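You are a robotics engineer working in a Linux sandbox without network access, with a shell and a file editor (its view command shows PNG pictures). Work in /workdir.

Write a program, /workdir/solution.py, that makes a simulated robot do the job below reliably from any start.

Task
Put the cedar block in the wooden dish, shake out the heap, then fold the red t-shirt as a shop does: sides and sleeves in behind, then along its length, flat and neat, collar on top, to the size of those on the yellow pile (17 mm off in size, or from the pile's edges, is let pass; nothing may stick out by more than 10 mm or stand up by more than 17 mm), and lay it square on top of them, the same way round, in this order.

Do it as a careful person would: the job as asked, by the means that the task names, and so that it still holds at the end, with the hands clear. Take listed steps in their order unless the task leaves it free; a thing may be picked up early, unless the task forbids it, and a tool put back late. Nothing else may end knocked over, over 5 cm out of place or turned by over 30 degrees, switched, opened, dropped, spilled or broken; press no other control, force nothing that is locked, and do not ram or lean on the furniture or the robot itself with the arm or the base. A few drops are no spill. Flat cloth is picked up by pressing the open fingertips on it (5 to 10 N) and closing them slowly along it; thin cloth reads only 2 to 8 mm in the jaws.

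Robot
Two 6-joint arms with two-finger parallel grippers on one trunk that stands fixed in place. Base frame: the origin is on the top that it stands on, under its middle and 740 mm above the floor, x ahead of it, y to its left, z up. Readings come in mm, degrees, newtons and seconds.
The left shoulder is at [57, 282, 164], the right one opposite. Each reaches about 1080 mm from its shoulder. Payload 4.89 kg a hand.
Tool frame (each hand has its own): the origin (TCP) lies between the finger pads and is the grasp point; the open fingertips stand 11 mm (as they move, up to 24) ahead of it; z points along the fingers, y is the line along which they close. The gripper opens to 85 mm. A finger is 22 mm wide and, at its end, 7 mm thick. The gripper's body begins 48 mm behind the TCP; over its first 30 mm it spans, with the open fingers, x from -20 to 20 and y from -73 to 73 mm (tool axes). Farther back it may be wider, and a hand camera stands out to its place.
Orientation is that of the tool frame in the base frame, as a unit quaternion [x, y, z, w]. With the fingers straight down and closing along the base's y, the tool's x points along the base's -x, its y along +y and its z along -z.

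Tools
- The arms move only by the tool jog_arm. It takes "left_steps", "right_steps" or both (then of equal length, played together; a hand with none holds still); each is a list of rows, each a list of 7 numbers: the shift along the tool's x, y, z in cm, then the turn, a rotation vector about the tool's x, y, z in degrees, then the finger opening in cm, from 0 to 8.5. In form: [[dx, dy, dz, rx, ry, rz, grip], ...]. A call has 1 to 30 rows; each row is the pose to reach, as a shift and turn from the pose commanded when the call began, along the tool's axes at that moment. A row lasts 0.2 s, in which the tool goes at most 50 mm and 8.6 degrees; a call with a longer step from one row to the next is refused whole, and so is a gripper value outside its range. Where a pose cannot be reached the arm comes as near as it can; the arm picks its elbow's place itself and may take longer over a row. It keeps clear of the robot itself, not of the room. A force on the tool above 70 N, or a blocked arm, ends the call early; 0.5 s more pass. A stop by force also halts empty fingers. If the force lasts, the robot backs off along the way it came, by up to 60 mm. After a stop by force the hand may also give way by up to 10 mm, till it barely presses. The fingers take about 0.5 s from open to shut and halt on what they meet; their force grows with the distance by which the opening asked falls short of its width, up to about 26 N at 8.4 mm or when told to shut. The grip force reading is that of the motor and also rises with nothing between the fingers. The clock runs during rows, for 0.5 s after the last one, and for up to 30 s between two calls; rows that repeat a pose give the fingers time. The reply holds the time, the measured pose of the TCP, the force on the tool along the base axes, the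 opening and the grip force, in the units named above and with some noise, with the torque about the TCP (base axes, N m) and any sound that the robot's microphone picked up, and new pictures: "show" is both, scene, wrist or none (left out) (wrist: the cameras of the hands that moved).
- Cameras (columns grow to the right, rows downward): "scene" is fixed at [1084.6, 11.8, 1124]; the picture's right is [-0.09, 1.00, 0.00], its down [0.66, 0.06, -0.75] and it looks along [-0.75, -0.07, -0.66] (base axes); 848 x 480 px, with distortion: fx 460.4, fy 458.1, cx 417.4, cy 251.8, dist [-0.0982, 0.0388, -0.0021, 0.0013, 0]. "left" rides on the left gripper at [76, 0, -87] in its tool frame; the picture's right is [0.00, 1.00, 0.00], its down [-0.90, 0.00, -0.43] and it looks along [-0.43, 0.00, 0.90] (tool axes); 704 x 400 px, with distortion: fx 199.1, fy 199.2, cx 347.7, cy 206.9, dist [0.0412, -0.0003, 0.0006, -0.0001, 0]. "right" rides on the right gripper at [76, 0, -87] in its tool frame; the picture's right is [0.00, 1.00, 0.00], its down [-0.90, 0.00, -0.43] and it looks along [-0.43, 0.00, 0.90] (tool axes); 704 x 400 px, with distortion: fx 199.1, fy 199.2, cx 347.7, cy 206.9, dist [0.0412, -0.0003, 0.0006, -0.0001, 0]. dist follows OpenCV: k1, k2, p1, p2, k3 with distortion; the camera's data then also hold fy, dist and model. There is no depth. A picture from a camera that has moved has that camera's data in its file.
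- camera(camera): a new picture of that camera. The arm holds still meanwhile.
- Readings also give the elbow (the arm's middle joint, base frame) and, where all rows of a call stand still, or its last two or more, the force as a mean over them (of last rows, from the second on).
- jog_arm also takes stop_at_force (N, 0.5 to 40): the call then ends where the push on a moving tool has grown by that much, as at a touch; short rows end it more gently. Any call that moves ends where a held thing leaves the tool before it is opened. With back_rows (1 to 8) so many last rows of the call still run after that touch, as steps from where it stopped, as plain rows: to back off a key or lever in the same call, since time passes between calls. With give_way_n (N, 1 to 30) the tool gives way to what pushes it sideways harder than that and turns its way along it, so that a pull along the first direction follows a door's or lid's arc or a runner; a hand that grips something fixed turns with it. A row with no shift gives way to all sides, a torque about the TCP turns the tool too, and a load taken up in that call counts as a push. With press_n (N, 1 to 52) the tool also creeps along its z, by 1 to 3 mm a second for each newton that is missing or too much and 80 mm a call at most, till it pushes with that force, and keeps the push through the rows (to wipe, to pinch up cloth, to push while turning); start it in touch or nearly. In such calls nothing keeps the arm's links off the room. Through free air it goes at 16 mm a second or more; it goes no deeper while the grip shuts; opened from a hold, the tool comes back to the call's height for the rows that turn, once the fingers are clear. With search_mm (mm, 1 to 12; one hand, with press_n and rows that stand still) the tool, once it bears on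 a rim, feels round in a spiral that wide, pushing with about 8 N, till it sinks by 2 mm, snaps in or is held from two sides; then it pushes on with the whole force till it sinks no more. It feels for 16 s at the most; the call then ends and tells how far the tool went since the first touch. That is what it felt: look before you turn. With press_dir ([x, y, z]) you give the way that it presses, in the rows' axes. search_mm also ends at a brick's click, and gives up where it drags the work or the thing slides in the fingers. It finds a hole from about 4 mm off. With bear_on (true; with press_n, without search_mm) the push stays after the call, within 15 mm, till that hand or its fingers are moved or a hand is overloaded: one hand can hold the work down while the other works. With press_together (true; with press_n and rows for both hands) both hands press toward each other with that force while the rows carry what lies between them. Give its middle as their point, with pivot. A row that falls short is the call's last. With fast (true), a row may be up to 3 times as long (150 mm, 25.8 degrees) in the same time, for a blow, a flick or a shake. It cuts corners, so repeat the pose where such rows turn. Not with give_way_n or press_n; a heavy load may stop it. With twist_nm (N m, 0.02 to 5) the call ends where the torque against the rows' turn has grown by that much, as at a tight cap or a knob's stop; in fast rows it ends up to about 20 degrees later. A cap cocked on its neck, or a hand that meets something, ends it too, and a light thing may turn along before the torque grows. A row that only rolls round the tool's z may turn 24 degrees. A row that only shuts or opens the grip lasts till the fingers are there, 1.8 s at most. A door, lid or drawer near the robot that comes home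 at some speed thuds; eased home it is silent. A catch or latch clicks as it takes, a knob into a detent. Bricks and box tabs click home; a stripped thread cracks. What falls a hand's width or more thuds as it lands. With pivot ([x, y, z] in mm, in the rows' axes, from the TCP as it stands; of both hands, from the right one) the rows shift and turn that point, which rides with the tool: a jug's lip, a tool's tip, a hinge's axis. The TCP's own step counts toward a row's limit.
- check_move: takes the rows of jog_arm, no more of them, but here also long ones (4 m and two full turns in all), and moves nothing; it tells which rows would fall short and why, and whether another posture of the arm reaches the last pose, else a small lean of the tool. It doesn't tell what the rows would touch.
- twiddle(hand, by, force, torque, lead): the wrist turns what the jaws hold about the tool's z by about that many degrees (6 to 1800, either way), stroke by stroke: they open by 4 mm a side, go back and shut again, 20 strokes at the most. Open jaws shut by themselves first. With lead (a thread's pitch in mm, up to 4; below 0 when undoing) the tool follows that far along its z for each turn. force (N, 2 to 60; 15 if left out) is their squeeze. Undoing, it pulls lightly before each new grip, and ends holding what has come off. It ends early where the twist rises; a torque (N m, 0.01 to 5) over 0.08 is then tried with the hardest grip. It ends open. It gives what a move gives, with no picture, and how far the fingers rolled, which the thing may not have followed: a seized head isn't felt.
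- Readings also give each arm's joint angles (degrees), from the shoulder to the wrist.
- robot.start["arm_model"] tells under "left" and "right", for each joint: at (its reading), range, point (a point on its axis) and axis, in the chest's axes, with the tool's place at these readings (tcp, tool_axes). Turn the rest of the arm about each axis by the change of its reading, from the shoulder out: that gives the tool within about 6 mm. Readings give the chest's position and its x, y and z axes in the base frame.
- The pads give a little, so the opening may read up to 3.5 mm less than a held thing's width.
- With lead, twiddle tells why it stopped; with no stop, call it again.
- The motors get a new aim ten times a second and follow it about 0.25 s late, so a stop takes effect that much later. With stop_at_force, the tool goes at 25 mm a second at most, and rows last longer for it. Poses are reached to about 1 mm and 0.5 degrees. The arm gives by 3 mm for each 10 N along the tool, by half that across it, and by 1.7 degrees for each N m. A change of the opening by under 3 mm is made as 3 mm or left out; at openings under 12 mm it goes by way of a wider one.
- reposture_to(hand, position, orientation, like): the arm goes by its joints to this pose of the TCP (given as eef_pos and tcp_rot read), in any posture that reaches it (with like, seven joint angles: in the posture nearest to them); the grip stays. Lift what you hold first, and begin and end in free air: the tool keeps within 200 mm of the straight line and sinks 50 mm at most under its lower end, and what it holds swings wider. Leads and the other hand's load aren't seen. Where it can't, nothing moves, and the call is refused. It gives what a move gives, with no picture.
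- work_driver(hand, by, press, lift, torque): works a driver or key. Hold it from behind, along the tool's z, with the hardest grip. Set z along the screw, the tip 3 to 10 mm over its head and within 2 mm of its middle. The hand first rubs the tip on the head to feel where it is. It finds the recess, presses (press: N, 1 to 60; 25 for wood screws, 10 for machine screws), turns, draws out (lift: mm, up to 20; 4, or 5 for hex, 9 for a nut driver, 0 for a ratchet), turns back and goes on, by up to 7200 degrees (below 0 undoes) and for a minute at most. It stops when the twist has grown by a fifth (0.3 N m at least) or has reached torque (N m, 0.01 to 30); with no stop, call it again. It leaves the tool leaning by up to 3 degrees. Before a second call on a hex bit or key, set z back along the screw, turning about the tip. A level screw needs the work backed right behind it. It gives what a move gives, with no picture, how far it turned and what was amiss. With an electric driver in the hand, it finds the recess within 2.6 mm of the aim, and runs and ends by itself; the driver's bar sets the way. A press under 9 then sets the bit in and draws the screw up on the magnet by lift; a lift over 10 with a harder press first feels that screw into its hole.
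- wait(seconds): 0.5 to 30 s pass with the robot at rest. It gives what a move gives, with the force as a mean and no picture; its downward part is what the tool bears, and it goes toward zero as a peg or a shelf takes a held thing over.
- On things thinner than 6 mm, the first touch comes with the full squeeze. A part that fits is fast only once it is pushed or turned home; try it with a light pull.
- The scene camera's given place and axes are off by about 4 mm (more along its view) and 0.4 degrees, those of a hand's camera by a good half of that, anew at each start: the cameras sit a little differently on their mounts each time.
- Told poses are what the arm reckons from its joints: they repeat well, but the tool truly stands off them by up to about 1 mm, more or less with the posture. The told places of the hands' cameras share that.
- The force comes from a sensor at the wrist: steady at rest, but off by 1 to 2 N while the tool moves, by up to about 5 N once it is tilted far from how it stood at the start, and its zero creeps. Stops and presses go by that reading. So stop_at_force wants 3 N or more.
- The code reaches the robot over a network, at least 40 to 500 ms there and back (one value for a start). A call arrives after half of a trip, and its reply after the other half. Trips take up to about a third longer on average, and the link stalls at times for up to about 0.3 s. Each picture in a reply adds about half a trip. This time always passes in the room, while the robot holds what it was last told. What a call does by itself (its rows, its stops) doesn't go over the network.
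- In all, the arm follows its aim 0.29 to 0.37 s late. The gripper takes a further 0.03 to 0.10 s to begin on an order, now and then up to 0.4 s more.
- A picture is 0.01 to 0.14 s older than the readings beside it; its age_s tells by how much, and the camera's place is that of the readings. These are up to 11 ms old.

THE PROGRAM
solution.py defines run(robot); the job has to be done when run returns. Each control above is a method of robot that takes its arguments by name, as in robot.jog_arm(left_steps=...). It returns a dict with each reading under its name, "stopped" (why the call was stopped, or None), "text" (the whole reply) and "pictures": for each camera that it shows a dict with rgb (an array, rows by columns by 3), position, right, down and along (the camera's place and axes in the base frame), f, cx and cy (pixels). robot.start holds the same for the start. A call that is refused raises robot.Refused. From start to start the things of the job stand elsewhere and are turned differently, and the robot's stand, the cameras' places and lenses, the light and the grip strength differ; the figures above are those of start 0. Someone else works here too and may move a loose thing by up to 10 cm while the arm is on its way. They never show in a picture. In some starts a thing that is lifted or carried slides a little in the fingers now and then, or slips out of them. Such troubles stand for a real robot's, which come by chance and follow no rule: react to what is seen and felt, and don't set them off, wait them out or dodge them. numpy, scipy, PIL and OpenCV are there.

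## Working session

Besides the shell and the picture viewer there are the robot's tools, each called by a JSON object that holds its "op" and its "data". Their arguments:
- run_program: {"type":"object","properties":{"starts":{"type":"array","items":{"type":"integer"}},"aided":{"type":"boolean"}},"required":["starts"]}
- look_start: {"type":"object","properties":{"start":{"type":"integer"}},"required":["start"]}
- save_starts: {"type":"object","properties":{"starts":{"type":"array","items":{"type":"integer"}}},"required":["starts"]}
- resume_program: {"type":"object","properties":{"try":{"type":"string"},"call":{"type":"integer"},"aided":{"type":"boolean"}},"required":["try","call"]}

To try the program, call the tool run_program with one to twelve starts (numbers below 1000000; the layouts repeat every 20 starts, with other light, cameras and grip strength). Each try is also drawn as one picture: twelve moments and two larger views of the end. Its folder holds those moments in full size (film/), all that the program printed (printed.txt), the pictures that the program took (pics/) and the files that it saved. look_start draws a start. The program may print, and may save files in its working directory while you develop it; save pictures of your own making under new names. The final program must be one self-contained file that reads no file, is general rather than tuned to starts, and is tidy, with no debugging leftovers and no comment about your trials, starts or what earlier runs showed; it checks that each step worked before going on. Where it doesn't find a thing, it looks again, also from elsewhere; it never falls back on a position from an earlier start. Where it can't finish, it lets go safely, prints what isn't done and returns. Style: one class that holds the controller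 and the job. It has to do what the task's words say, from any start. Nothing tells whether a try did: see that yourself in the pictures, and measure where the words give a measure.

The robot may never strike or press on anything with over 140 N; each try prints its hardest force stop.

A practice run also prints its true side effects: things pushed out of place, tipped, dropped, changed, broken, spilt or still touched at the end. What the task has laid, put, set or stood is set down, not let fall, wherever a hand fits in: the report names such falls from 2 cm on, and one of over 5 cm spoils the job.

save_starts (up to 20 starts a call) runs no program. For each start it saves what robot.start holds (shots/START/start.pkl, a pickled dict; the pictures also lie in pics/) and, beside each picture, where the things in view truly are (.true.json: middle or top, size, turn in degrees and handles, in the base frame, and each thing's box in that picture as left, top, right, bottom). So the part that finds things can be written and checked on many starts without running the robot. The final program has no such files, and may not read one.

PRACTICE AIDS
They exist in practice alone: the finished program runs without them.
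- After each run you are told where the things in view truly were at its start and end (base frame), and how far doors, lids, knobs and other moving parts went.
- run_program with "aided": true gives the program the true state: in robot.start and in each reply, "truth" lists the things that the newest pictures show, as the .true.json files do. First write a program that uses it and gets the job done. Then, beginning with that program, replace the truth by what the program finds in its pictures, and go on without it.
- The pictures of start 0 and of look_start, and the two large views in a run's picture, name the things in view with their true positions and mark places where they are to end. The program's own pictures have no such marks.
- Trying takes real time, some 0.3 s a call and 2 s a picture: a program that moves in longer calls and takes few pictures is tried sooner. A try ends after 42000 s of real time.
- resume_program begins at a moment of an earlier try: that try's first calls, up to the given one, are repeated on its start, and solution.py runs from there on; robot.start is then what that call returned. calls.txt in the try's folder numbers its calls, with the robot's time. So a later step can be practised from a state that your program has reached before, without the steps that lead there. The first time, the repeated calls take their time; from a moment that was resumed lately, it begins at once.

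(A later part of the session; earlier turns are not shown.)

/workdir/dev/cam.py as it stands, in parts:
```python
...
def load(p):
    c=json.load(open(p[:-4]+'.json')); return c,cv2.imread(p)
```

View /workdir/pics/o.png

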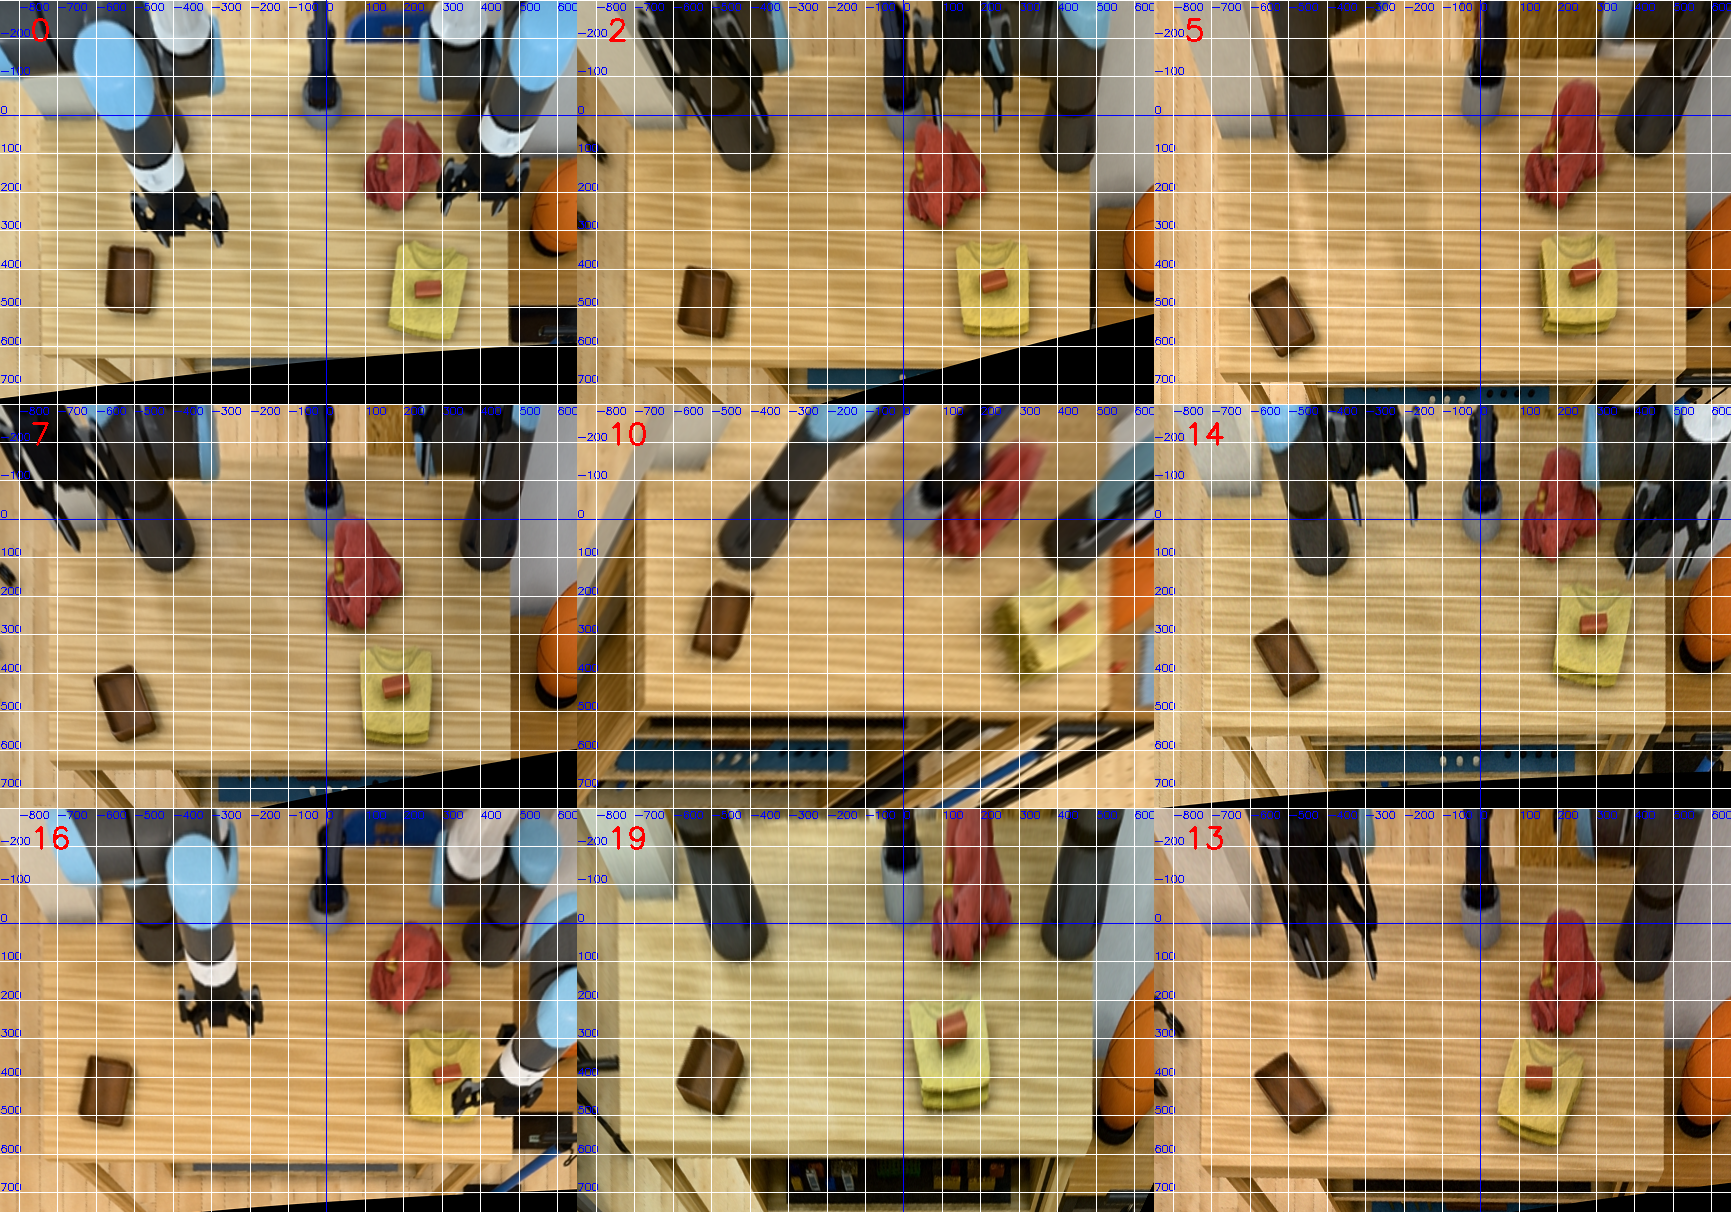

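```bash
cd /workdir; cat > dev/base.py <<'E'
import time
import numpy as np, cv2
from scipy.spatial.transform import Rotation as Rot, Slerp

HANDS=('left','right')
def down(yaw=0.,pitch=0.,roll=0.):
    """yaw about base z; pitch>0 leans the fingers toward the camera's side (camera looks straight down at 25)."""
    return Rot.from_euler('z',yaw,degrees=True)*Rot.from_euler('y',180+pitch,degrees=True)*Rot.from_euler('x',roll,degrees=True)
def A(*a): return np.array(a,float)

class Base:
    def __init__(s,robot):
        s.robot=robot; s.last=robot.start; s.cmd={}; s.grip={}; s.t0=time.time()
        for h in HANDS:
            s.sync(h); s.grip[h]=85. if s.last[h+'_opening']>80 else (0. if s.last[h+'_finger_force']>8 else s.last[h+'_opening'])
    def sync(s,h):
        s.cmd[h]=(np.array(s.last[h+'_eef_pos'],float),Rot.from_quat(s.last[h+'_tcp_rot']))
    def pos(s,h): return np.array(s.last[h+'_eef_pos'],float)
    def log(s,m=''):
        r=s.last
        print(f"[t={r['time_s']:.1f}] {m} stop={r['stopped']}",*[f"| {h[0]} {np.round(r[h+'_eef_pos']).astype(int).tolist()} F{np.round(r[h+'_ft_force'],1).tolist()} o={r[h+'_opening']} g={r[h+'_finger_force']}" for h in HANDS],flush=True)
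    def play(s,paths,**kw):
        n=max(len(p) for p in paths.values())
        paths={h:list(p)+[p[-1]]*(n-len(p)) for h,p in paths.items()}
        chunks=-(-n//30); size=-(-n//chunks)
        for i in range(0,n,size):
            a={}
            for h,p in paths.items():
                p0,R0=s.cmd[h]
                a[h+'_steps']=[[*(R0.inv().apply(q-p0)/10),*(R0.inv()*R).as_rotvec(degrees=True),g/10] for q,R,g in p[i:i+size]]
                a[h+'_steps']=[[float(v) for v in r] for r in a[h+'_steps']]
            s.last=s.robot.jog_arm(**a,**kw)
            for h,p in paths.items():
                q,R,g=p[min(i+size,n)-1]; s.cmd[h]=(np.array(q,float),R); s.grip[h]=g
                if s.last['stopped'] or 'press_n' in kw or np.linalg.norm(s.pos(h)-q)>8: s.sync(h)
            if s.last['stopped']:
                print('STOP',s.last['stopped']); return False
        return True
    def go(s,step=45.,fast=False,hold=0,turn=8.,**kw):
        """go(left=[(p,R,g),...], right=...) ; None keeps."""
        legs={h:kw.pop(h) for h in HANDS if h in kw}
        legs={h:(w if isinstance(w,list) else [w]) for h,w in legs.items()}
        m=max(len(w) for w in legs.values())
        cur={h:(*s.cmd[h],s.grip[h]) for h in legs}; paths={h:[] for h in legs}
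        for k in range(m):
            tg={}
            for h,w in legs.items():
                t=tuple(w[k]) if k<len(w) else ()
                t=t+(None,)*(3-len(t))
                tg[h]=(np.array(t[0],float) if t[0] is not None else cur[h][0],t[1] if t[1] is not None else cur[h][1],t[2] if t[2] is not None else cur[h][2])
            n=max(max(np.linalg.norm(tg[h][0]-cur[h][0])/step,np.degrees((cur[h][1].inv()*tg[h][1]).magnitude())/turn) for h in legs)
            n=max(1,int(np.ceil(n-1e-6)))
            for h in legs:
                rv=(cur[h][1].inv()*tg[h][1]).as_rotvec()
                for i in range(1,n+1):
                    f=i/n
                    paths[h].append((cur[h][0]+f*(tg[h][0]-cur[h][0]),cur[h][1]*Rot.from_rotvec(rv*f),cur[h][2]+f*(tg[h][2]-cur[h][2])))
            cur=tg
        for h in legs: paths[h]+=[paths[h][-1]]*hold
        if fast: kw['fast']=True
        return s.play(paths,**kw)
    def snap(s,c):
        r=s.robot.camera(camera=c)
        if 'truth' in r:
            s.truth={t['name']:t for t in (r['truth']['things'] if isinstance(r['truth'],dict) else r['truth'])}
            t=s.truth.get('red t-shirt')
            if t: print('   truth',{k:t[k] for k in t if k not in('box','name','corners')})
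        return r['pictures'][c]
    def view(s,h,at,dist,yaw,pitch=25.4):
        """tool pose from which the camera looks at a point from that distance"""
        R=down(yaw,pitch); al=R.apply([-0.429,0,0.903]); cam=np.array(at,float)-al*dist
        return cam-R.apply([76,0,-87]),R
E
cat > dev/e1.py <<'E'
def run(robot):
    s=Base(robot)
    print(robot.start['truth'])
    s.snap('scene'); c=A(*s.truth['red t-shirt']['centre'])
    p,R=s.view('left',c,300,0,25)
    print(p,R.as_matrix())
    s.go(left=(A(330,200,330),down(0,25))); s.log('a'); print(s.last['text'])
    s.go(left=(p,R)); s.log('b'); s.snap('left')
    p,R=s.view('left',c,220,0,25)
    s.go(left=(p,R)); s.log('b'); s.snap('left')
    print(s.last['text'])
    s.go(left=(A(c[0],c[1],220),down(0)),right=s.view('right',c+[0,0,150],450,90,-30)); s.log('c')
    s.go(left=(A(c[0],c[1],60),down(0))); s.log('c')
    s.go(left=(None,None,0),hold=3); s.log('closed')
    s.snap('right')
    s.go(left=[(A(c[0],c[1],300),),(A(330,100,560),)],hold=3); s.log('up')
    s.snap('right'); s.snap('scene'); s.snap('left')
    print(time.time()-s.t0)
E
cat dev/base.py dev/e1.py > solution.py
```

```text
(no output)
```

{"op": "run_program", "data": {"starts": [0], "aided": true}}

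```text
start 0: the program ran to its end; ended at 17 s after 14 calls; force stops 0; side effects: none; picture: runs/002_start0/film.png
truly, at the start (base frame, mm): cedar block middle [489.0, 259.0, 51.0], turned 94.0 degrees; wooden dish top [442.0, -495.0, 5.0], turned 85.0 degrees; red t-shirt middle [159.0, 197.0, 31.0], its own corners (two of the hem, then the upper outer ends) [[227.0, 200.0, 2.0], [169.0, 195.0, 2.0], [124.0, 295.0, 1.0], [214.0, 123.0, 1.0]], the middle of its top edge [59.0, 205.0, 2.0], 20% lying open; folded child t-shirt middle [471.0, 262.0, 31.0], turned 80.0 degrees; folded child t-shirt middle [474.0, 265.0, 10.0], turned 78.0 degrees
truly, at the end (base frame, mm): cedar block middle [489.0, 259.0, 51.0], turned 94.0 degrees; wooden dish top [442.0, -495.0, 5.0], turned 85.0 degrees; red t-shirt middle [159.0, 197.0, 31.0], its own corners (two of the hem, then the upper outer ends) [[227.0, 200.0, 2.0], [169.0, 195.0, 2.0], [124.0, 295.0, 1.0], [214.0, 123.0, 1.0]], the middle of its top edge [59.0, 205.0, 2.0], 20% lying open; folded child t-shirt middle [471.0, 262.0, 31.0], turned 80.0 degrees; folded child t-shirt middle [474.0, 265.0, 10.0], turned 78.0 degrees
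 allow a turn about the tool's z of: [190.0, -160.0]
the left forearm leant on something, up to 60 N
chest position: [-0.0, -0.1, 163.9]
chest axes: [[1.0, 0.0001, 0.0001], [-0.0001, 1.0, 0.0005], [-0.0001, -0.0005, 1.0]]
hardest press of base, trunk or arm so far: 47 N
stops so far: 2
stopped in row 2 (left hand): the arm was blocked (forearm on something outside); the commanded pose is now the measured one
STOP stopped in row 2 (left hand): the arm was blocked (forearm on something outside); the commanded pose is now the measured one
[t=8.6] c stop=stopped in row 2 (left hand): the arm was blocked (forearm on something outside); the commanded pose is now the measured one | l [248, 200, 257] F[1.4, -0.7, 1.1] o=85.0 g=0.1 | r [560, -226, 356] F[0.2, -0.4, 0.5] o=85.0 g=0.0
STOP stopped in row 2 (left hand): the arm was blocked (forearm on something outside); the commanded pose is now the measured one
[t=9.9] c stop=stopped in row 2 (left hand): the arm was blocked (forearm on something outside); the commanded pose is now the measured one | l [248, 200, 254] F[1.8, -0.8, 1.2] o=85.0 g=0.0 | r [562, -227, 355] F[-0.3, 0.1, 0.2] o=85.0 g=0.1
[t=12.5] closed stop=None | l [248, 201, 253] F[1.9, -0.8, 1.2] o=0.0 g=21.1 | r [562, -227, 356] F[0.0, 0.1, 0.4] o=85.0 g=0.0
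   truth {'centre': [159.0, 197.0, 31.0], 'top_z': 106.0, 'own_corners': [[227.0, 200.0, 2.0], [169.0, 195.0, 2.0], [124.0, 295.0, 1.0], [214.0, 123.0, 1.0]], 'lies_open': 0.2, 'neck': [59.0, 205.0, 2.0]}
STOP stopped in row 2 (left hand): the arm was blocked (forearm on something outside); the commanded pose is now the measured one
[t=14.6] up stop=stopped in row 2 (left hand): the arm was blocked (forearm on something outside); the commanded pose is now the measured one | l [245, 201, 254] F[1.8, -0.6, 0.9] o=0.0 g=21.2 | r [562, -227, 355] F[-0.2, -0.2, 0.0] o=85.0 g=0.0
   truth {'centre': [159.0, 197.0, 31.0], 'top_z': 106.0, 'own_corners': [[227.0, 200.0, 2.0], [169.0, 195.0, 2.0], [124.0, 295.0, 1.0], [214.0, 123.0, 1.0]], 'lies_open': 0.2, 'neck': [59.0, 205.0, 2.0]}
   truth {'centre': [159.0, 197.0, 31.0], 'top_z': 106.0, 'own_corners': [[227.0, 200.0, 2.0], [169.0, 195.0, 2.0], [124.0, 295.0, 1.0], [214.0, 123.0, 1.0]], 'lies_open': 0.2, 'neck': [59.0, 205.0, 2.0]}
   truth {'centre': [159.0, 197.0, 31.0], 'top_z': 106.0, 'own_corners': [[227.0, 200.0, 2.0], [169.0, 195.0, 2.0], [124.0, 295.0, 1.0], [214.0, 123.0, 1.0]], 'lies_open': 0.2, 'neck': [59.0, 205.0, 2.0]}
17.48983144760132
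```

```bash
cd /workdir; cut -c1-400 runs/002_start0/printed.txt | head -70; ls runs/002_start0 runs/002_start0/*/; cat runs/002_start0/calls.txt | cut -c1-200
```

```text
[{'name': 'cedar block', 'centre': [489.0, 259.0, 51.0], 'size': [65.0, 35.0, 18.0], 'yaw': 94.0, 'tilt': 0, 'foot_top_z': [42.0, 60.0]}, {'name': 'wooden dish', 'top': [442.0, -495.0, 5.0], 'size': [100.0, 150.0], 'yaw': 85.0}, {'name': 'red t-shirt', 'centre': [159.0, 197.0, 31.0], 'corners': [[51.0, 221.0, 2.0], [198.0, 104.0, 7.0], [264.0, 186.0, 11.0], [159.0, 311.0, 3.0]], 'top_z': 106.0, 'o
   truth {'centre': [159.0, 197.0, 31.0], 'top_z': 106.0, 'own_corners': [[227.0, 200.0, 2.0], [169.0, 195.0, 2.0], [124.0, 295.0, 1.0], [214.0, 123.0, 1.0]], 'lies_open': 0.2, 'neck': [59.0, 205.0, 2.0]}
[188.95707796 197.         219.94198443] [[-0.90630779  0.         -0.42261826]
 [ 0.          1.          0.        ]
 [ 0.42261826  0.         -0.90630779]]
[t=2.5] a stop=None | l [330, 200, 330] F[1.7, 0.1, 1.2] o=85.0 g=0.1 | r [568, -230, 355] F[-0.2, -0.2, 0.2] o=85.0 g=0.2
time_s: 2.5
left_eef_pos: [329.6, 200.2, 330.0]
left_tcp_rot: [0.001, 0.977, 0.0, -0.214]
left_ft_force: [1.7, 0.1, 1.2]
left_torque: [-0.02, 0.17, 0.0]
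left_opening: 85.0
left_finger_force: 0.1
left_joint angles: [12.5, -10.0, 0.0, 98.8, 64.7, 84.8, 11.2]
left_elbow: [-13.1, 428.9, 583.0]
right_eef_pos: [567.6, -229.7, 355.2]
right_tcp_rot: [0.0, 1.0, 0.0, 0.0]
right_ft_force: [-0.2, -0.2, 0.2]
right_torque: [0.02, -0.01, 0.01]
right_opening: 85.0
right_finger_force: 0.2
right_joint angles: [6.3, 4.6, 0.0, 84.0, 88.6, 90.0, 6.3]
right_elbow: [92.9, -409.0, 588.0]
left joints allow a turn about the tool's z of: [180.0, -160.0]
chest position: [-0.0, -0.1, 163.9]
chest axes: [[1.0, 0.0, 0.0], [0.0, 1.0, 0.0], [0.0, 0.0, 1.0]]
STOP stopped in row 4 (left hand): the arm was blocked (forearm on something outside); the commanded pose is now the measured one
[t=4.4] b stop=stopped in row 4 (left hand): the arm was blocked (forearm on something outside); the commanded pose is now the measured one | l [250, 199, 265] F[1.6, -0.2, 1.0] o=85.0 g=0.0 | r [568, -229, 355] F[0.3, -0.2, 0.5] o=85.0 g=0.1
   truth {'centre': [159.0, 197.0, 31.0], 'top_z': 106.0, 'own_corners': [[227.0, 200.0, 2.0], [169.0, 195.0, 2.0], [124.0, 295.0, 1.0], [214.0, 123.0, 1.0]], 'lies_open': 0.2, 'neck': [59.0, 205.0, 2.0]}
STOP stopped in row 2 (left hand): the arm was blocked (forearm on something outside); the commanded pose is now the measured one
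[t=6.4] b stop=stopped in row 2 (left hand): the arm was blocked (forearm on something outside); the commanded pose is now the measured one | l [248, 199, 258] F[1.3, -0.8, 1.2] o=85.0 g=0.0 | r [568, -230, 355] F[0.4, -0.3, -0.1] o=85.0 g=0.0
   truth {'centre': [159.0, 197.0, 31.0], 'top_z': 106.0, 'own_corners': [[227.0, 200.0, 2.0], [169.0, 195.0, 2.0], [124.0, 295.0, 1.0], [214.0, 123.0, 1.0]], 'lies_open': 0.2, 'neck': [59.0, 205.0, 2.0]}
time_s: 6.4
left_eef_pos: [247.9, 199.4, 258.0]
left_tcp_rot: [-0.001, 0.975, 0.001, -0.222]
left_ft_force: [1.3, -0.8, 1.2]
left_torque: [0.11, 0.08, -0.04]
left_opening: 85.0
left_finger_force: 0.0
left_joint angles: [15.7, -19.1, 0.0, 116.0, 72.2, 83.4, 14.3]
left_elbow: [-76.0, 450.9, 565.9]
right_eef_pos: [567.6, -229.7, 355.2]
right_tcp_rot: [0.0, 1.0, 0.0, 0.0]
right_ft_force: [0.4, -0.3, -0.1]
right_torque: [0.05, 0.03, 0.0]
right_opening: 85.0
right_finger_force: 0.0
right_joint angles: [6.3, 4.6, 0.0, 84.0, 88.6, 90.0, 6.3]
right_elbow: [92.9, -409.0, 588.0]
left joints allow a turn about the tool's z of: [190.0, -160.0]
the left forearm leant on something, up to 60 N
chest position: [-0.0, -0.1, 163.9]
chest axes: [[1.0, 0.0001, 0.0001], [-0.0001, 1.0, 0.0005], [-0.0001, -0.0005, 1.0]]
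hardest press of base, trunk or arm so far: 47 N
stops so far: 2
stopped in row 2 (left hand): the arm was blocked (forearm on something outside); the commanded pose is now the measured one
STOP stopped in row 2 (left hand): the arm was blocked (forearm on something outside); the commanded pose is now the measured one
[t=8.6] c stop=stopped in row 2 (left hand): the arm was blocked (forearm on something outside); the commanded pose is now the measured one | l [248, 200, 257] F[1.4, -0.7, 1.1] o=85.0 g=0.1 | r [560, -226, 356] F[0.2, -0.4, 0.5] o=85.0 g=0.0
STOP stopped in row 2 (left hand): the arm was blocked (forearm on something outside); the commanded pose is now the measured one
[t=9.9] c stop=stopped in row 2 (left hand): the arm was blocked (forearm on something outside); the commanded pose is now the measured one | l [248, 200, 254] F[1.8, -0.8, 1.2] o=85.0 g=0.0 | r [562, -227, 355] F[-0.3, 0.1, 0.2] o=85.0 g=0.1
[t=12.5] closed stop=None | l [248, 201, 253] F[1.9, -0.8, 1.2] o=0.0 g=21.1 | r [562, -227, 356] F[0.0, 0.1, 0.4] o=85.0 g=0.0
   truth {'centre': [159.0, 197.0, 31.0], 'top_z': 106.0, 'own_corners': [[227.0, 200.0, 2.0], [169.0, 195.0, 2.0], [124.0, 295.0, 1.0], [214.0, 123.0, 1.0]], 'lies_open': 0.2, 'neck': [59.0, 205.0, 2.0]}
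STOP stopped in row 2 (left hand): the arm was blocked (forearm on something outside); the commanded pose is now the measured one
[t=14.6] up stop=stopped in row 2 (left hand): the arm was blocked (forearm on something outside); the commanded pose is now the measured one | l [245, 201, 254] F[1.8, -0.6, 0.9] o=0.0 g=21.2 | r [562, -227, 355] F[-0.2, -0.2, 0.0] o=85.0 g=0.0
   truth {'centre': [159.0, 197.0, 31.0], 'top_z': 106.0, 'own_corners': [[227.0, 200.0, 2.0], [169.0, 195.0, 2.0], [124.0, 295.0, 1.0], [214.0, 123.0, 1.0]], 'lies_open': 0.2, 'neck': [59.0, 205.0, 2.0]}
   truth {'centre': [159.0, 197.0, 31.0], 'top_z': 106.0, 'own_corners': [[227.0, 200.0, 2.0], [169.0, 195.0, 2.0], [124.0, 295.0, 1.0], [214.0, 123.0, 1.0]], 'lies_open': 0.2, 'neck': [59.0, 205.0, 2.0]}
   truth {'centre': [159.0, 197.0, 31.0], 'top_z': 106.0, 'own_corners': [[227.0, 200.0, 2.0], [169.0, 195.0, 2.0], [124.0, 295.0, 1.0], [214.0, 123.0, 1.0]], 'lies_open': 0.2, 'neck': [59.0, 205.0, 2.0]}
17.48983144760132
runs/002_start0:
calls.txt
film
film.png
pics
printed.txt
solution.py

runs/002_start0/film/:
00_0s.png
01_0s.png
02_0s.png
03_0s.png
04_6s.png
05_6s.png
06_13s.png
07_13s.png
08_16s.png
09_16s.png
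10_17s.png
11_17s.png

runs/002_start0/pics/:
000_left.json
000_left.png
000_right.json
000_right.png
000_scene.json
000_scene.png
001_scene.json
001_scene.png
004_left.json
004_left.png
007_left.json
007_left.png
012_right.json
012_right.png
014_right.json
014_right.png
015_scene.json
015_scene.png
016_left.json
016_left.png
1 0.3 s camera
2 2.5 s jog_arm
3 4.4 s jog_arm
4 4.9 s camera
5 6.4 s jog_arm
6 6.9 s camera
7 8.6 s jog_arm
8 9.9 s jog_arm
9 12.5 s jog_arm
10 13.0 s camera
11 14.6 s jog_arm
12 15.1 s camera
13 15.8 s camera
14 16.6 s camera
```

View /workdir/runs/002_start0/film.png

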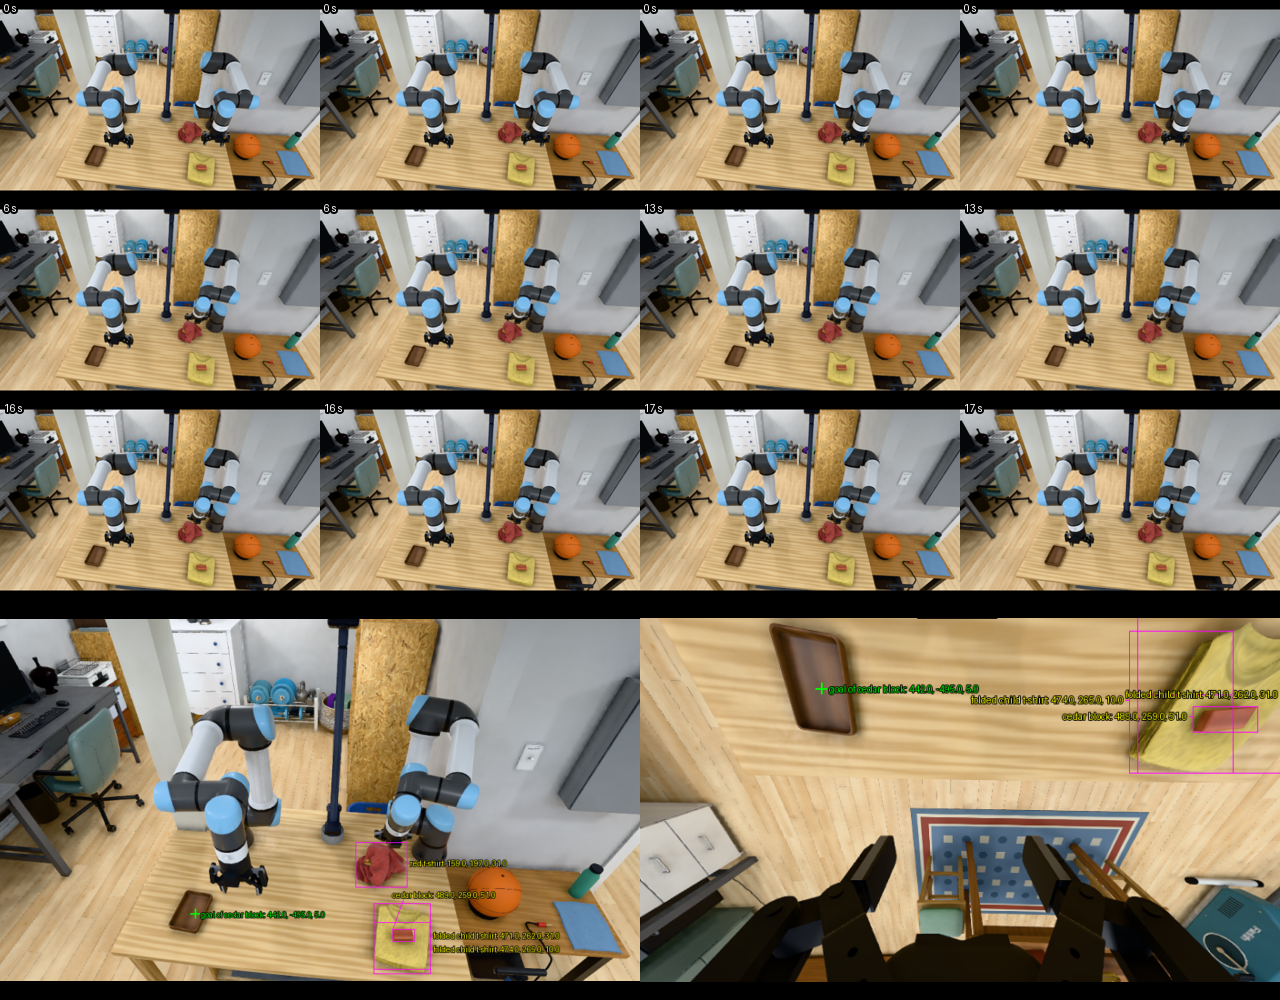

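```bash
cd /workdir; python3 -c "
import sys; sys.path.insert(0,'dev')
from cam import *
ims=[]
for i,(x0,x1) in [(2,(400,848)),(18,(400,848)),(8,(400,848)),(5,(450,848))]:
    c,im=load(f'shots/{i}/pics/000_scene.png')
    im=cv2.convertScaleAbs(im,alpha=1.6,beta=-130)
    for u in range(0,848,50): cv2.line(im,(u,0),(u,8),(0,0,255)); cv2.putText(im,str(u),(u-10,18),0,.35,(0,0,255))
    for v in range(0,480,50): cv2.putText(im,'-'+str(v),(x0,v+3),0,.35,(0,0,255))
    ims.append(im[:,x0:x1])
cv2.imwrite('pics/o.png',np.hstack(ims))
"
```

```text
(no output)
```

View /workdir/pics/o.png

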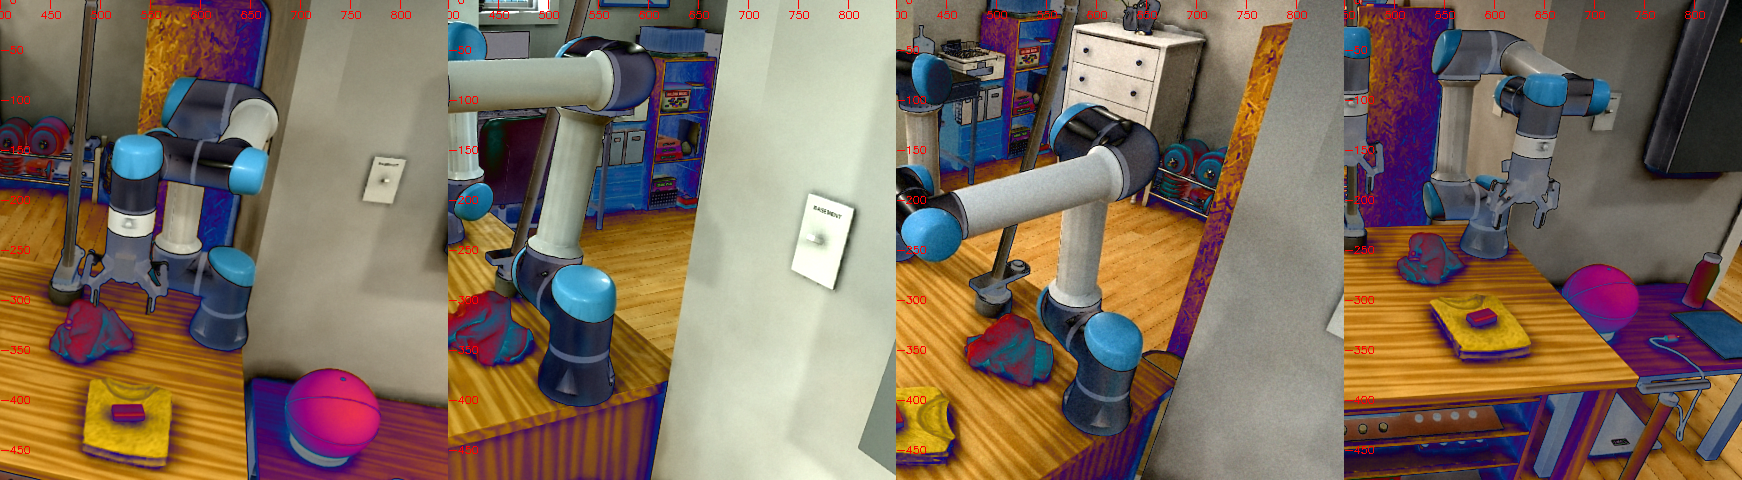

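```bash
cd /workdir; cat >> dev/cam.py <<'E'
def ray(c,uv):
    K=np.array([[c['f'],0,c['cx']],[0,c['fy'],c['cy']],[0,0,1]])
    xy=cv2.undistortPoints(np.asarray(uv,float).reshape(-1,1,2),K,np.asarray(c['dist'],float)).reshape(-1,2)
    return xy[:,:1]*np.asarray(c['right'])+xy[:,1:]*np.asarray(c['down'])+np.asarray(c['along'])
def hit(c,uv,z=0):
    d=ray(c,uv); p=np.asarray(c['position']); return p+d*((z-p[2])/d[:,2:])
E
python3 -c "
import sys; sys.path.insert(0,'dev')
from cam import *
np.set_printoptions(precision=0,suppress=True)
for i,px in [(2,[(690,50),(648,300)]),(18,[(668,50),(620,380)]),(8,[(790,50),(672,400)])]:
    c,im=load(f'shots/{i}/pics/000_scene.png')
    for d in ray(c,px):
        p=np.array(c['position']); print(i,[p+d*(x-p[0])/d[0] for x in (0,-50,-100,-150)])
# table corners, pillar foot
for i,name,px in [(0,'FR',(148,443)),(0,'pillar foot',(234,279)),(0,'pillar foot',(272,279)),(2,'FR',(105,390)),(2,'pil',(238,266)),(2,'pil',(281,271)),(5,'FR',(165,410)),(5,'FL',(745,378)),(5,'pil',(244,262)),(5,'pil',(286,262)),(14,'FR',(167,416)),(14,'FL',(678,438)),(14,'pil',(238,282)),(14,'pil',(290,284)),(18,'BL',(620,381)),(18,'FR',(203,226)),(8,'FR',(198,259)),(13,'pil',(237,271)),(13,'pil',(288,274)),(13,'FR',(115,390))]:
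    c,im=load(f'shots/{i}/pics/000_scene.png'); print(i,name,hit(c,[px]))
# pole top
def tri(l):
    M=np.zeros((3,3));b=np.zeros(3)
    for i,px in l:
        c,_=load(f'shots/{i}/pics/000_scene.png'); d=ray(c,[px])[0]; d/=np.linalg.norm(d); Q=np.eye(3)-np.outer(d,d); M+=Q;b+=Q@c['position']
    return np.linalg.solve(M,b)
print(tri([(4,(516,54)),(12,(486,22)),(1,(590,85))]), tri([(4,(514,232)),(12,(466,292)),(8,(497,306))]), tri([(4,(512,190)),(12,(469,240)),(8,(513,235))]))
"

```

```text
2 [array([  0., 469., 706.]), array([-50., 476., 698.]), array([-100.,  483.,  689.]), array([-150.,  490.,  680.])]
2 [array([  0., 492.,  64.]), array([-50., 500.,  33.]), array([-100.,  508.,    2.]), array([-150.,  516.,  -29.])]
18 [array([  0., 600., 644.]), array([-50., 546., 638.]), array([-100.,  491.,  633.]), array([-150.,  436.,  627.])]
18 [array([  0., 607., 114.]), array([-50., 553.,  65.]), array([-100.,  498.,   16.]), array([-150.,  444.,  -32.])]
8 [array([  0., 546., 790.]), array([-50., 526., 781.]), array([-100.,  505.,  773.]), array([-150.,  485.,  764.])]
8 [array([  0., 542.,  95.]), array([-50., 521.,  47.]), array([-100.,  500.,   -1.]), array([-150.,  479.,  -49.])]
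0 FR [[ 624. -732.    0.]]
0 pillar foot [[  12. -737.    0.]]
0 pillar foot [[  -2. -601.    0.]]
2 FR [[ 633. -714.    0.]]
2 pil [[  40. -703.    0.]]
2 pil [[  30. -560.    0.]]
5 FR [[ 663. -682.    0.]]
5 FL [[661. 530.   0.]]
5 pil [[  56. -672.    0.]]
5 pil [[  64. -541.    0.]]
14 FR [[ 544. -715.    0.]]
14 FL [[538. 474.   0.]]
14 pil [[ -66. -738.    0.]]
14 pil [[ -66. -566.    0.]]
18 BL [[-115.  483.    0.]]
18 FR [[ 620. -721.    0.]]
8 FR [[ 619. -725.    0.]]
13 pil [[  31. -712.    0.]]
13 pil [[  25. -554.    0.]]
13 FR [[ 633. -717.   -0.]]
[-150.   16.  883.] [-7.  6.  4.] [-48.   2. 223.]
```

```bash
cd /workdir; python3 - <<'E'
s=open('dev/base.py').read()
s=s.replace('class Base:','''LIM=np.array([[-170,170],[-95,112],[2,164],[-66,273],[-170,170],[-175,175]])
def ik(h,p,R):
    """joint angles and (points, radii) of the arm; None when out of reach"""
    m=A(1,-1 if h=='left' else 1,1); M=R.as_matrix(); z=M[:,2]*m; x=M[:,0]*m
    W=np.array(p)*m-242*z; B=A(60,-420,164); v=W-B; r=np.hypot(v[0],v[1])
    if r<140: return None
    j1=np.arctan2(v[1],v[0])-np.arcsin(134/r); d=A(np.cos(j1),np.sin(j1),0); n=A(-d[1],d[0],0)
    a=np.cross(z,n); sn=np.linalg.norm(a); a/=sn; j6=np.arctan2(sn,z@n)
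    w=W-100*a-B; u,t=w@d,w[2]; c=(u*u+t*t-425**2-392**2)/(2*425*392)
    if abs(c)>1: return None
    j4=np.arccos(c); j2=np.arctan2(u,t)-np.arctan2(392*np.sin(j4),425+392*c)
    j5=j2+j4+np.arctan2(a[2],a@d); j7=np.arctan2(np.cross(-x,a)@(-z),-x@a)
    E=B+425*(np.sin(j2)*d+A(0,0,np.cos(j2))); W1=B+u*d+A(0,0,t)
    return np.degrees([j1,j2,j4,j5,j6,j7]),dict(elbow=E*m,elbow_in=(E+138*n)*m,w1=W1*m,w2=(W-100*a)*m,w3=W*m,tcp=np.array(p),cam=np.array(p)+M@[76,0,-87])
def clearance(h,p,R):
    k=ik(h,p,R)
    if k is None: return -999,'reach'
    q,P=k; out=[(min((q-LIM[:,0]).min(),(LIM[:,1]-q).min())*5,'joint')]
    pts=[(P['elbow'],78),(P['elbow_in'],70),(P['w1'],60),(P['w2'],55),(P['w3'],55),(P['cam'],30)]+[(P['elbow']+f*(P['w1']-P['elbow']),45) for f in(.25,.5,.75)]+[(P['w3']+f*(P['tcp']-P['w3']),50) for f in(.3,.55,.75)]
    for c,r in pts:
        out.append((np.hypot(max(c[0]+65,0),max(485-c[1],0))-r,'wall'))
        out.append((np.hypot(max(c[0]-70,0),max(c[1]+540,0))-r,'pillar'))
        out.append((np.hypot(c[0]+7+.165*c[2],c[1])-22-r,'pole'))
    for c,r in pts[:5]: out.append((c[2]-r,'table'))
    return min(out)
class Base:''')
s=s.replace("        chunks=-(-n//30)","""        for h,p in paths.items():
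            w=min(clearance(h,q,R)+(i,) for i,(q,R,g) in enumerate(p))
            if w[0]<0: print('WARN',h,w,p[w[2]][0])
        chunks=-(-n//30)""")
open('dev/base.py','w').write(s)
E
python3 - <<'E'
import sys; sys.path.insert(0,'/workdir/dev')
from base import *
np.set_printoptions(precision=1,suppress=True)
print(ik('left',[488.5, 275.8, 320.9],down())[0], ik('right',[567.7, -229.7, 355.3],down())[0])
print(ik('left',[247.9, 199.4, 258.0],Rot.from_quat([-0.001, 0.975, 0.001, -0.222])))
def lean(yaw,ax,deg): return Rot.from_rotvec(np.radians(deg)*A(np.cos(np.radians(ax)),np.sin(np.radians(ax)),0))*down(yaw)
for c in [(159,197),(185,87),(-25,161),(6,198),(50,160),(100,134)]:
    print(c)
    for h in HANDS:
        print('  ',h,[ (l,np.round(clearance(h,A(*c,40),lean(0 if h=='left' else 90,90,l))[0]),clearance(h,A(*c,40),lean(0 if h=='left' else 90,90,l))[1]) for l in (0,15,30,45)])
E
```

```text
[  1.4  -8.1 101.3  93.2  90.    1.4] [ 6.2  4.5 84.1 88.6 90.   6.2]
(array([ 15.6, -19. , 116. ,  72.1,  83.4,  14.3]), {'elbow': array([-73.4, 457.3, 565.8]), 'elbow_in': array([-110.5,  324.4,  565.8]), 'w1': array([301.4, 352.5, 518.2]), 'w2': array([265.3, 223.5, 518.2]), 'w3': array([352.7, 199. , 476.1]), 'tcp': array([247.9, 199.4, 258. ]), 'cam': array([217.1, 199.1, 369.3])})
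(159, 197)
   left [(0, np.float64(-78.0), 'wall'), (15, np.float64(-74.0), 'wall'), (30, np.float64(-9.0), 'wall'), (45, np.float64(72.0), 'wall')]
   right [(0, np.float64(111.0), 'pole'), (15, np.float64(117.0), 'pole'), (30, np.float64(124.0), 'pole'), (45, np.float64(134.0), 'pole')]
(185, 87)
   left [(0, np.float64(49.0), 'wall'), (15, np.float64(65.0), 'wall'), (30, np.float64(105.0), 'wall'), (45, np.float64(156.0), 'table')]
   right [(0, np.float64(113.0), 'pole'), (15, np.float64(165.0), 'pole'), (30, np.float64(165.0), 'pole'), (45, np.float64(156.0), 'table')]
(-25, 161)
   left [(0, np.float64(-70.0), 'wall'), (15, np.float64(-70.0), 'wall'), (30, np.float64(-43.0), 'wall'), (45, np.float64(-13.0), 'wall')]
   right [(0, np.float64(-12.0), 'pole'), (15, np.float64(18.0), 'pole'), (30, np.float64(44.0), 'pole'), (45, np.float64(52.0), 'pole')]
(6, 198)
   left [(0, np.float64(-70.0), 'wall'), (15, np.float64(-78.0), 'wall'), (30, np.float64(-78.0), 'wall'), (45, np.float64(-58.0), 'wall')]
   right [(0, np.float64(32.0), 'pole'), (15, np.float64(64.0), 'pole'), (30, np.float64(91.0), 'pole'), (45, np.float64(97.0), 'pole')]
(50, 160)
   left [(0, np.float64(-70.0), 'wall'), (15, np.float64(-56.0), 'wall'), (30, np.float64(-42.0), 'wall'), (45, np.float64(24.0), 'wall')]
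   right [(0, np.float64(26.0), 'pole'), (15, np.float64(73.0), 'pole'), (30, np.float64(94.0), 'pole'), (45, np.float64(107.0), 'pole')]
(100, 134)
   left [(0, np.float64(-13.0), 'wall'), (15, np.float64(-20.0), 'wall'), (30, np.float64(14.0), 'wall'), (45, np.float64(80.0), 'wall')]
   right [(0, np.float64(52.0), 'pole'), (15, np.float64(104.0), 'pole'), (30, np.float64(127.0), 'pole'), (45, np.float64(139.0), 'pole')]
```

```bash
cd /workdir; cat > dev/e1.py <<'E'
def run(robot):
    s=Base(robot)
    s.snap('scene'); c=A(*s.truth['red t-shirt']['centre'])
    s.go(left=(A(560,430,380),down(0)))
    p,R=s.view('right',c,260,0,25)
    s.go(right=[(A(400,0,300),down(0,25)),(p,R)]); s.log('b'); s.snap('right')
    p,R=s.view('right',c+[-30,0,0],210,0,0)
    s.go(right=(p,R)); s.log('b'); s.snap('right')
    s.go(right=[(A(c[0],c[1],220),down(0,10)),(A(c[0],c[1],70),)]); s.log('c')
    s.go(right=(None,None,0),hold=3); s.log('closed')
    print(time.time()-s.t0)
    s.go(right=[(A(c[0],c[1],300),),(A(350,-100,520),down(0))],left=[(),(A(450,300,330),down(-100,-50))],hold=3); s.log('up')
    print(time.time()-s.t0)
    s.snap('right'); s.snap('scene'); s.snap('left')
    print(time.time()-s.t0)
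E
cat dev/base.py dev/e1.py > solution.py; python3 - <<'E'
import sys; sys.path.insert(0,'/workdir/dev')
from base import *
print(clearance('left',A(450,300,330),down(-100,-50)),clearance('left',A(560,430,380),down(0)),clearance('right',A(350,-100,520),down(0)))
for yaw in (-120,-100,-80):
  for pit in (-20,-35,-50):
    print(yaw,pit,clearance('left',A(520,280,250),down(yaw,pit)),ik('left',A(520,280,250),down(yaw,pit))[0].round())
E
```

```text
(np.float64(37.42585409958669), 'wall') (np.float64(56.72527166358182), 'wall') (np.float64(22.02322141013599), 'pillar')
-120 -20 (np.float64(70.14622149388174), 'wall') [  -8.    1.  102.   91.   74. -129.]
-120 -35 (np.float64(97.21994075062486), 'wall') [ -13.    6.   98.   79.   65. -138.]
-120 -50 (np.float64(132.25073881713777), 'wall') [ -16.   11.   95.   66.   58. -148.]
-100 -20 (np.float64(47.634736898700126), 'wall') [  -9.   -3.  107.   98.   71. -110.]
-100 -35 (np.float64(58.400562289331276), 'wall') [ -16.   -1.  107.   90.   59. -120.]
-100 -50 (np.float64(77.39123742811296), 'wall') [ -21.    3.  107.   78.   49. -133.]
-80 -20 (np.float64(29.05902780888573), 'wall') [-10.  -6. 113. 106.  70. -90.]
-80 -35 (np.float64(31.002709519586205), 'wall') [-17.  -7. 117. 104.  55. -99.]
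-80 -50 (np.float64(38.891294988528344), 'wall') [ -24.   -7.  120.   97.   42. -111.]
```

```bash
cd /workdir; sed -i 's/A(350,-100,520)/A(380,-60,520)/; s/A(450,300,330),down(-100,-50)/A(480,260,250),down(-105,-50)/' dev/e1.py; cat dev/base.py dev/e1.py > solution.py
```

```text
(no output)
```

{"op": "run_program", "data": {"starts": [0], "aided": true}}

```text
start 0: the program ran to its end; ended at 21 s after 12 calls; force stops 0; side effects: none; picture: runs/003_start0/film.png
truly, at the start (base frame, mm): cedar block middle [489.0, 259.0, 51.0], turned 94.0 degrees; wooden dish top [442.0, -495.0, 5.0], turned 85.0 degrees; red t-shirt middle [159.0, 197.0, 31.0], its own corners (two of the hem, then the upper outer ends) [[227.0, 200.0, 2.0], [169.0, 195.0, 2.0], [124.0, 295.0, 1.0], [214.0, 123.0, 1.0]], the middle of its top edge [59.0, 205.0, 2.0], 20% lying open; folded child t-shirt middle [471.0, 262.0, 31.0], turned 80.0 degrees; folded child t-shirt middle [474.0, 265.0, 10.0], turned 78.0 degrees
truly, at the end (base frame, mm): cedar block middle [489.0, 259.0, 51.0], turned 94.0 degrees; wooden dish top [442.0, -495.0, 5.0], turned 85.0 degrees; red t-shirt middle [159.0, 197.0, 31.0], its own corners (two of the hem, then the upper outer ends) [[227.0, 200.0, 2.0], [169.0, 195.0, 2.0], [124.0, 295.0, 1.0], [214.0, 123.0, 1.0]], the middle of its top edge [59.0, 205.0, 2.0], 20% lying open; folded child t-shirt middle [471.0, 262.0, 31.0], turned 80.0 degrees; folded child t-shirt middle [474.0, 265.0, 10.0], turned 78.0 degrees
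   truth {'centre': [159.0, 197.0, 31.0], 'top_z': 106.0, 'own_corners': [[227.0, 200.0, 2.0], [169.0, 195.0, 2.0], [124.0, 295.0, 1.0], [214.0, 123.0, 1.0]], 'lies_open': 0.2, 'neck': [59.0, 205.0, 2.0]}
[t=6.5] b stop=None | l [560, 430, 380] F[0.0, -0.5, 0.0] o=85.0 g=0.0 | r [189, 197, 180] F[0.7, 0.7, 0.7] o=85.0 g=0.1
   truth {'centre': [159.0, 197.0, 31.0], 'top_z': 106.0, 'own_corners': [[227.0, 200.0, 2.0], [169.0, 195.0, 2.0], [124.0, 295.0, 1.0], [214.0, 123.0, 1.0]], 'lies_open': 0.2, 'neck': [59.0, 205.0, 2.0]}
[t=8.6] b stop=None | l [560, 430, 380] F[0.1, -0.3, 0.1] o=85.0 g=0.1 | r [186, 197, 178] F[1.1, 0.5, 0.9] o=85.0 g=0.0
   truth {'centre': [159.0, 197.0, 31.0], 'top_z': 106.0, 'own_corners': [[227.0, 200.0, 2.0], [169.0, 195.0, 2.0], [124.0, 295.0, 1.0], [214.0, 123.0, 1.0]], 'lies_open': 0.2, 'neck': [59.0, 205.0, 2.0]}
[t=10.8] c stop=None | l [560, 430, 380] F[0.0, -0.5, -0.1] o=85.0 g=0.1 | r [186, 197, 178] F[1.1, 0.2, 0.7] o=85.0 g=0.0
[t=13.4] closed stop=None | l [560, 430, 380] F[0.0, -0.3, 0.0] o=85.0 g=0.0 | r [186, 197, 178] F[1.1, 0.5, 0.9] o=0.0 g=19.0
10.963996171951294
[t=18.8] up stop=None | l [480, 260, 250] F[2.8, -1.3, 0.6] o=85.0 g=0.0 | r [378, -61, 521] F[-0.1, 0.4, 0.2] o=0.0 g=18.5
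15.736319065093994
   truth {'centre': [159.0, 197.0, 31.0], 'top_z': 106.0, 'own_corners': [[227.0, 200.0, 2.0], [169.0, 195.0, 2.0], [124.0, 295.0, 1.0], [214.0, 123.0, 1.0]], 'lies_open': 0.2, 'neck': [59.0, 205.0, 2.0]}
   truth {'centre': [159.0, 197.0, 31.0], 'top_z': 106.0, 'own_corners': [[227.0, 200.0, 2.0], [169.0, 195.0, 2.0], [124.0, 295.0, 1.0], [214.0, 123.0, 1.0]], 'lies_open': 0.2, 'neck': [59.0, 205.0, 2.0]}
   truth {'centre': [159.0, 197.0, 31.0], 'top_z': 106.0, 'own_corners': [[227.0, 200.0, 2.0], [169.0, 195.0, 2.0], [124.0, 295.0, 1.0], [214.0, 123.0, 1.0]], 'lies_open': 0.2, 'neck': [59.0, 205.0, 2.0]}
19.239431619644165
```

```bash
cd /workdir; d=$(ls -d runs/* | tail -1); ls $d/pics/*.png
```

```text
runs/003_start0/pics/000_left.png
runs/003_start0/pics/000_right.png
runs/003_start0/pics/000_scene.png
runs/003_start0/pics/001_scene.png
runs/003_start0/pics/005_right.png
runs/003_start0/pics/007_right.png
runs/003_start0/pics/013_right.png
runs/003_start0/pics/014_scene.png
runs/003_start0/pics/015_left.png
```

```bash
cd /workdir; cat > dev/show.py <<'E'
import sys,cv2,numpy as np,glob
# show.py out cols files...
def mont(ims,cols,out,w=None):
    H=max(i.shape[0] for i in ims); W=max(i.shape[1] for i in ims)
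    ims=[np.pad(i,((0,H-i.shape[0]),(0,W-i.shape[1]),(0,0))) for i in ims]
    while len(ims)%cols: ims.append(np.zeros_like(ims[0]))
    m=np.vstack([np.hstack(ims[k:k+cols]) for k in range(0,len(ims),cols)])
    if w and m.shape[1]>w: m=cv2.resize(m,None,fx=w/m.shape[1],fy=w/m.shape[1],interpolation=cv2.INTER_AREA)
    cv2.imwrite(out,m)
if __name__=='__main__':
    ims=[]
    for f in sys.argv[2:]:
        im=cv2.imread(f); cv2.putText(im,f.split('/')[-1][:-4],(5,15),0,.5,(255,0,0),2); ims.append(im)
    mont(ims,int(sys.argv[1]),'/workdir/pics/o.png',1700)
E
python3 dev/show.py 2 runs/003_start0/pics/00[57]_right.png
```

```text
(no output)
```

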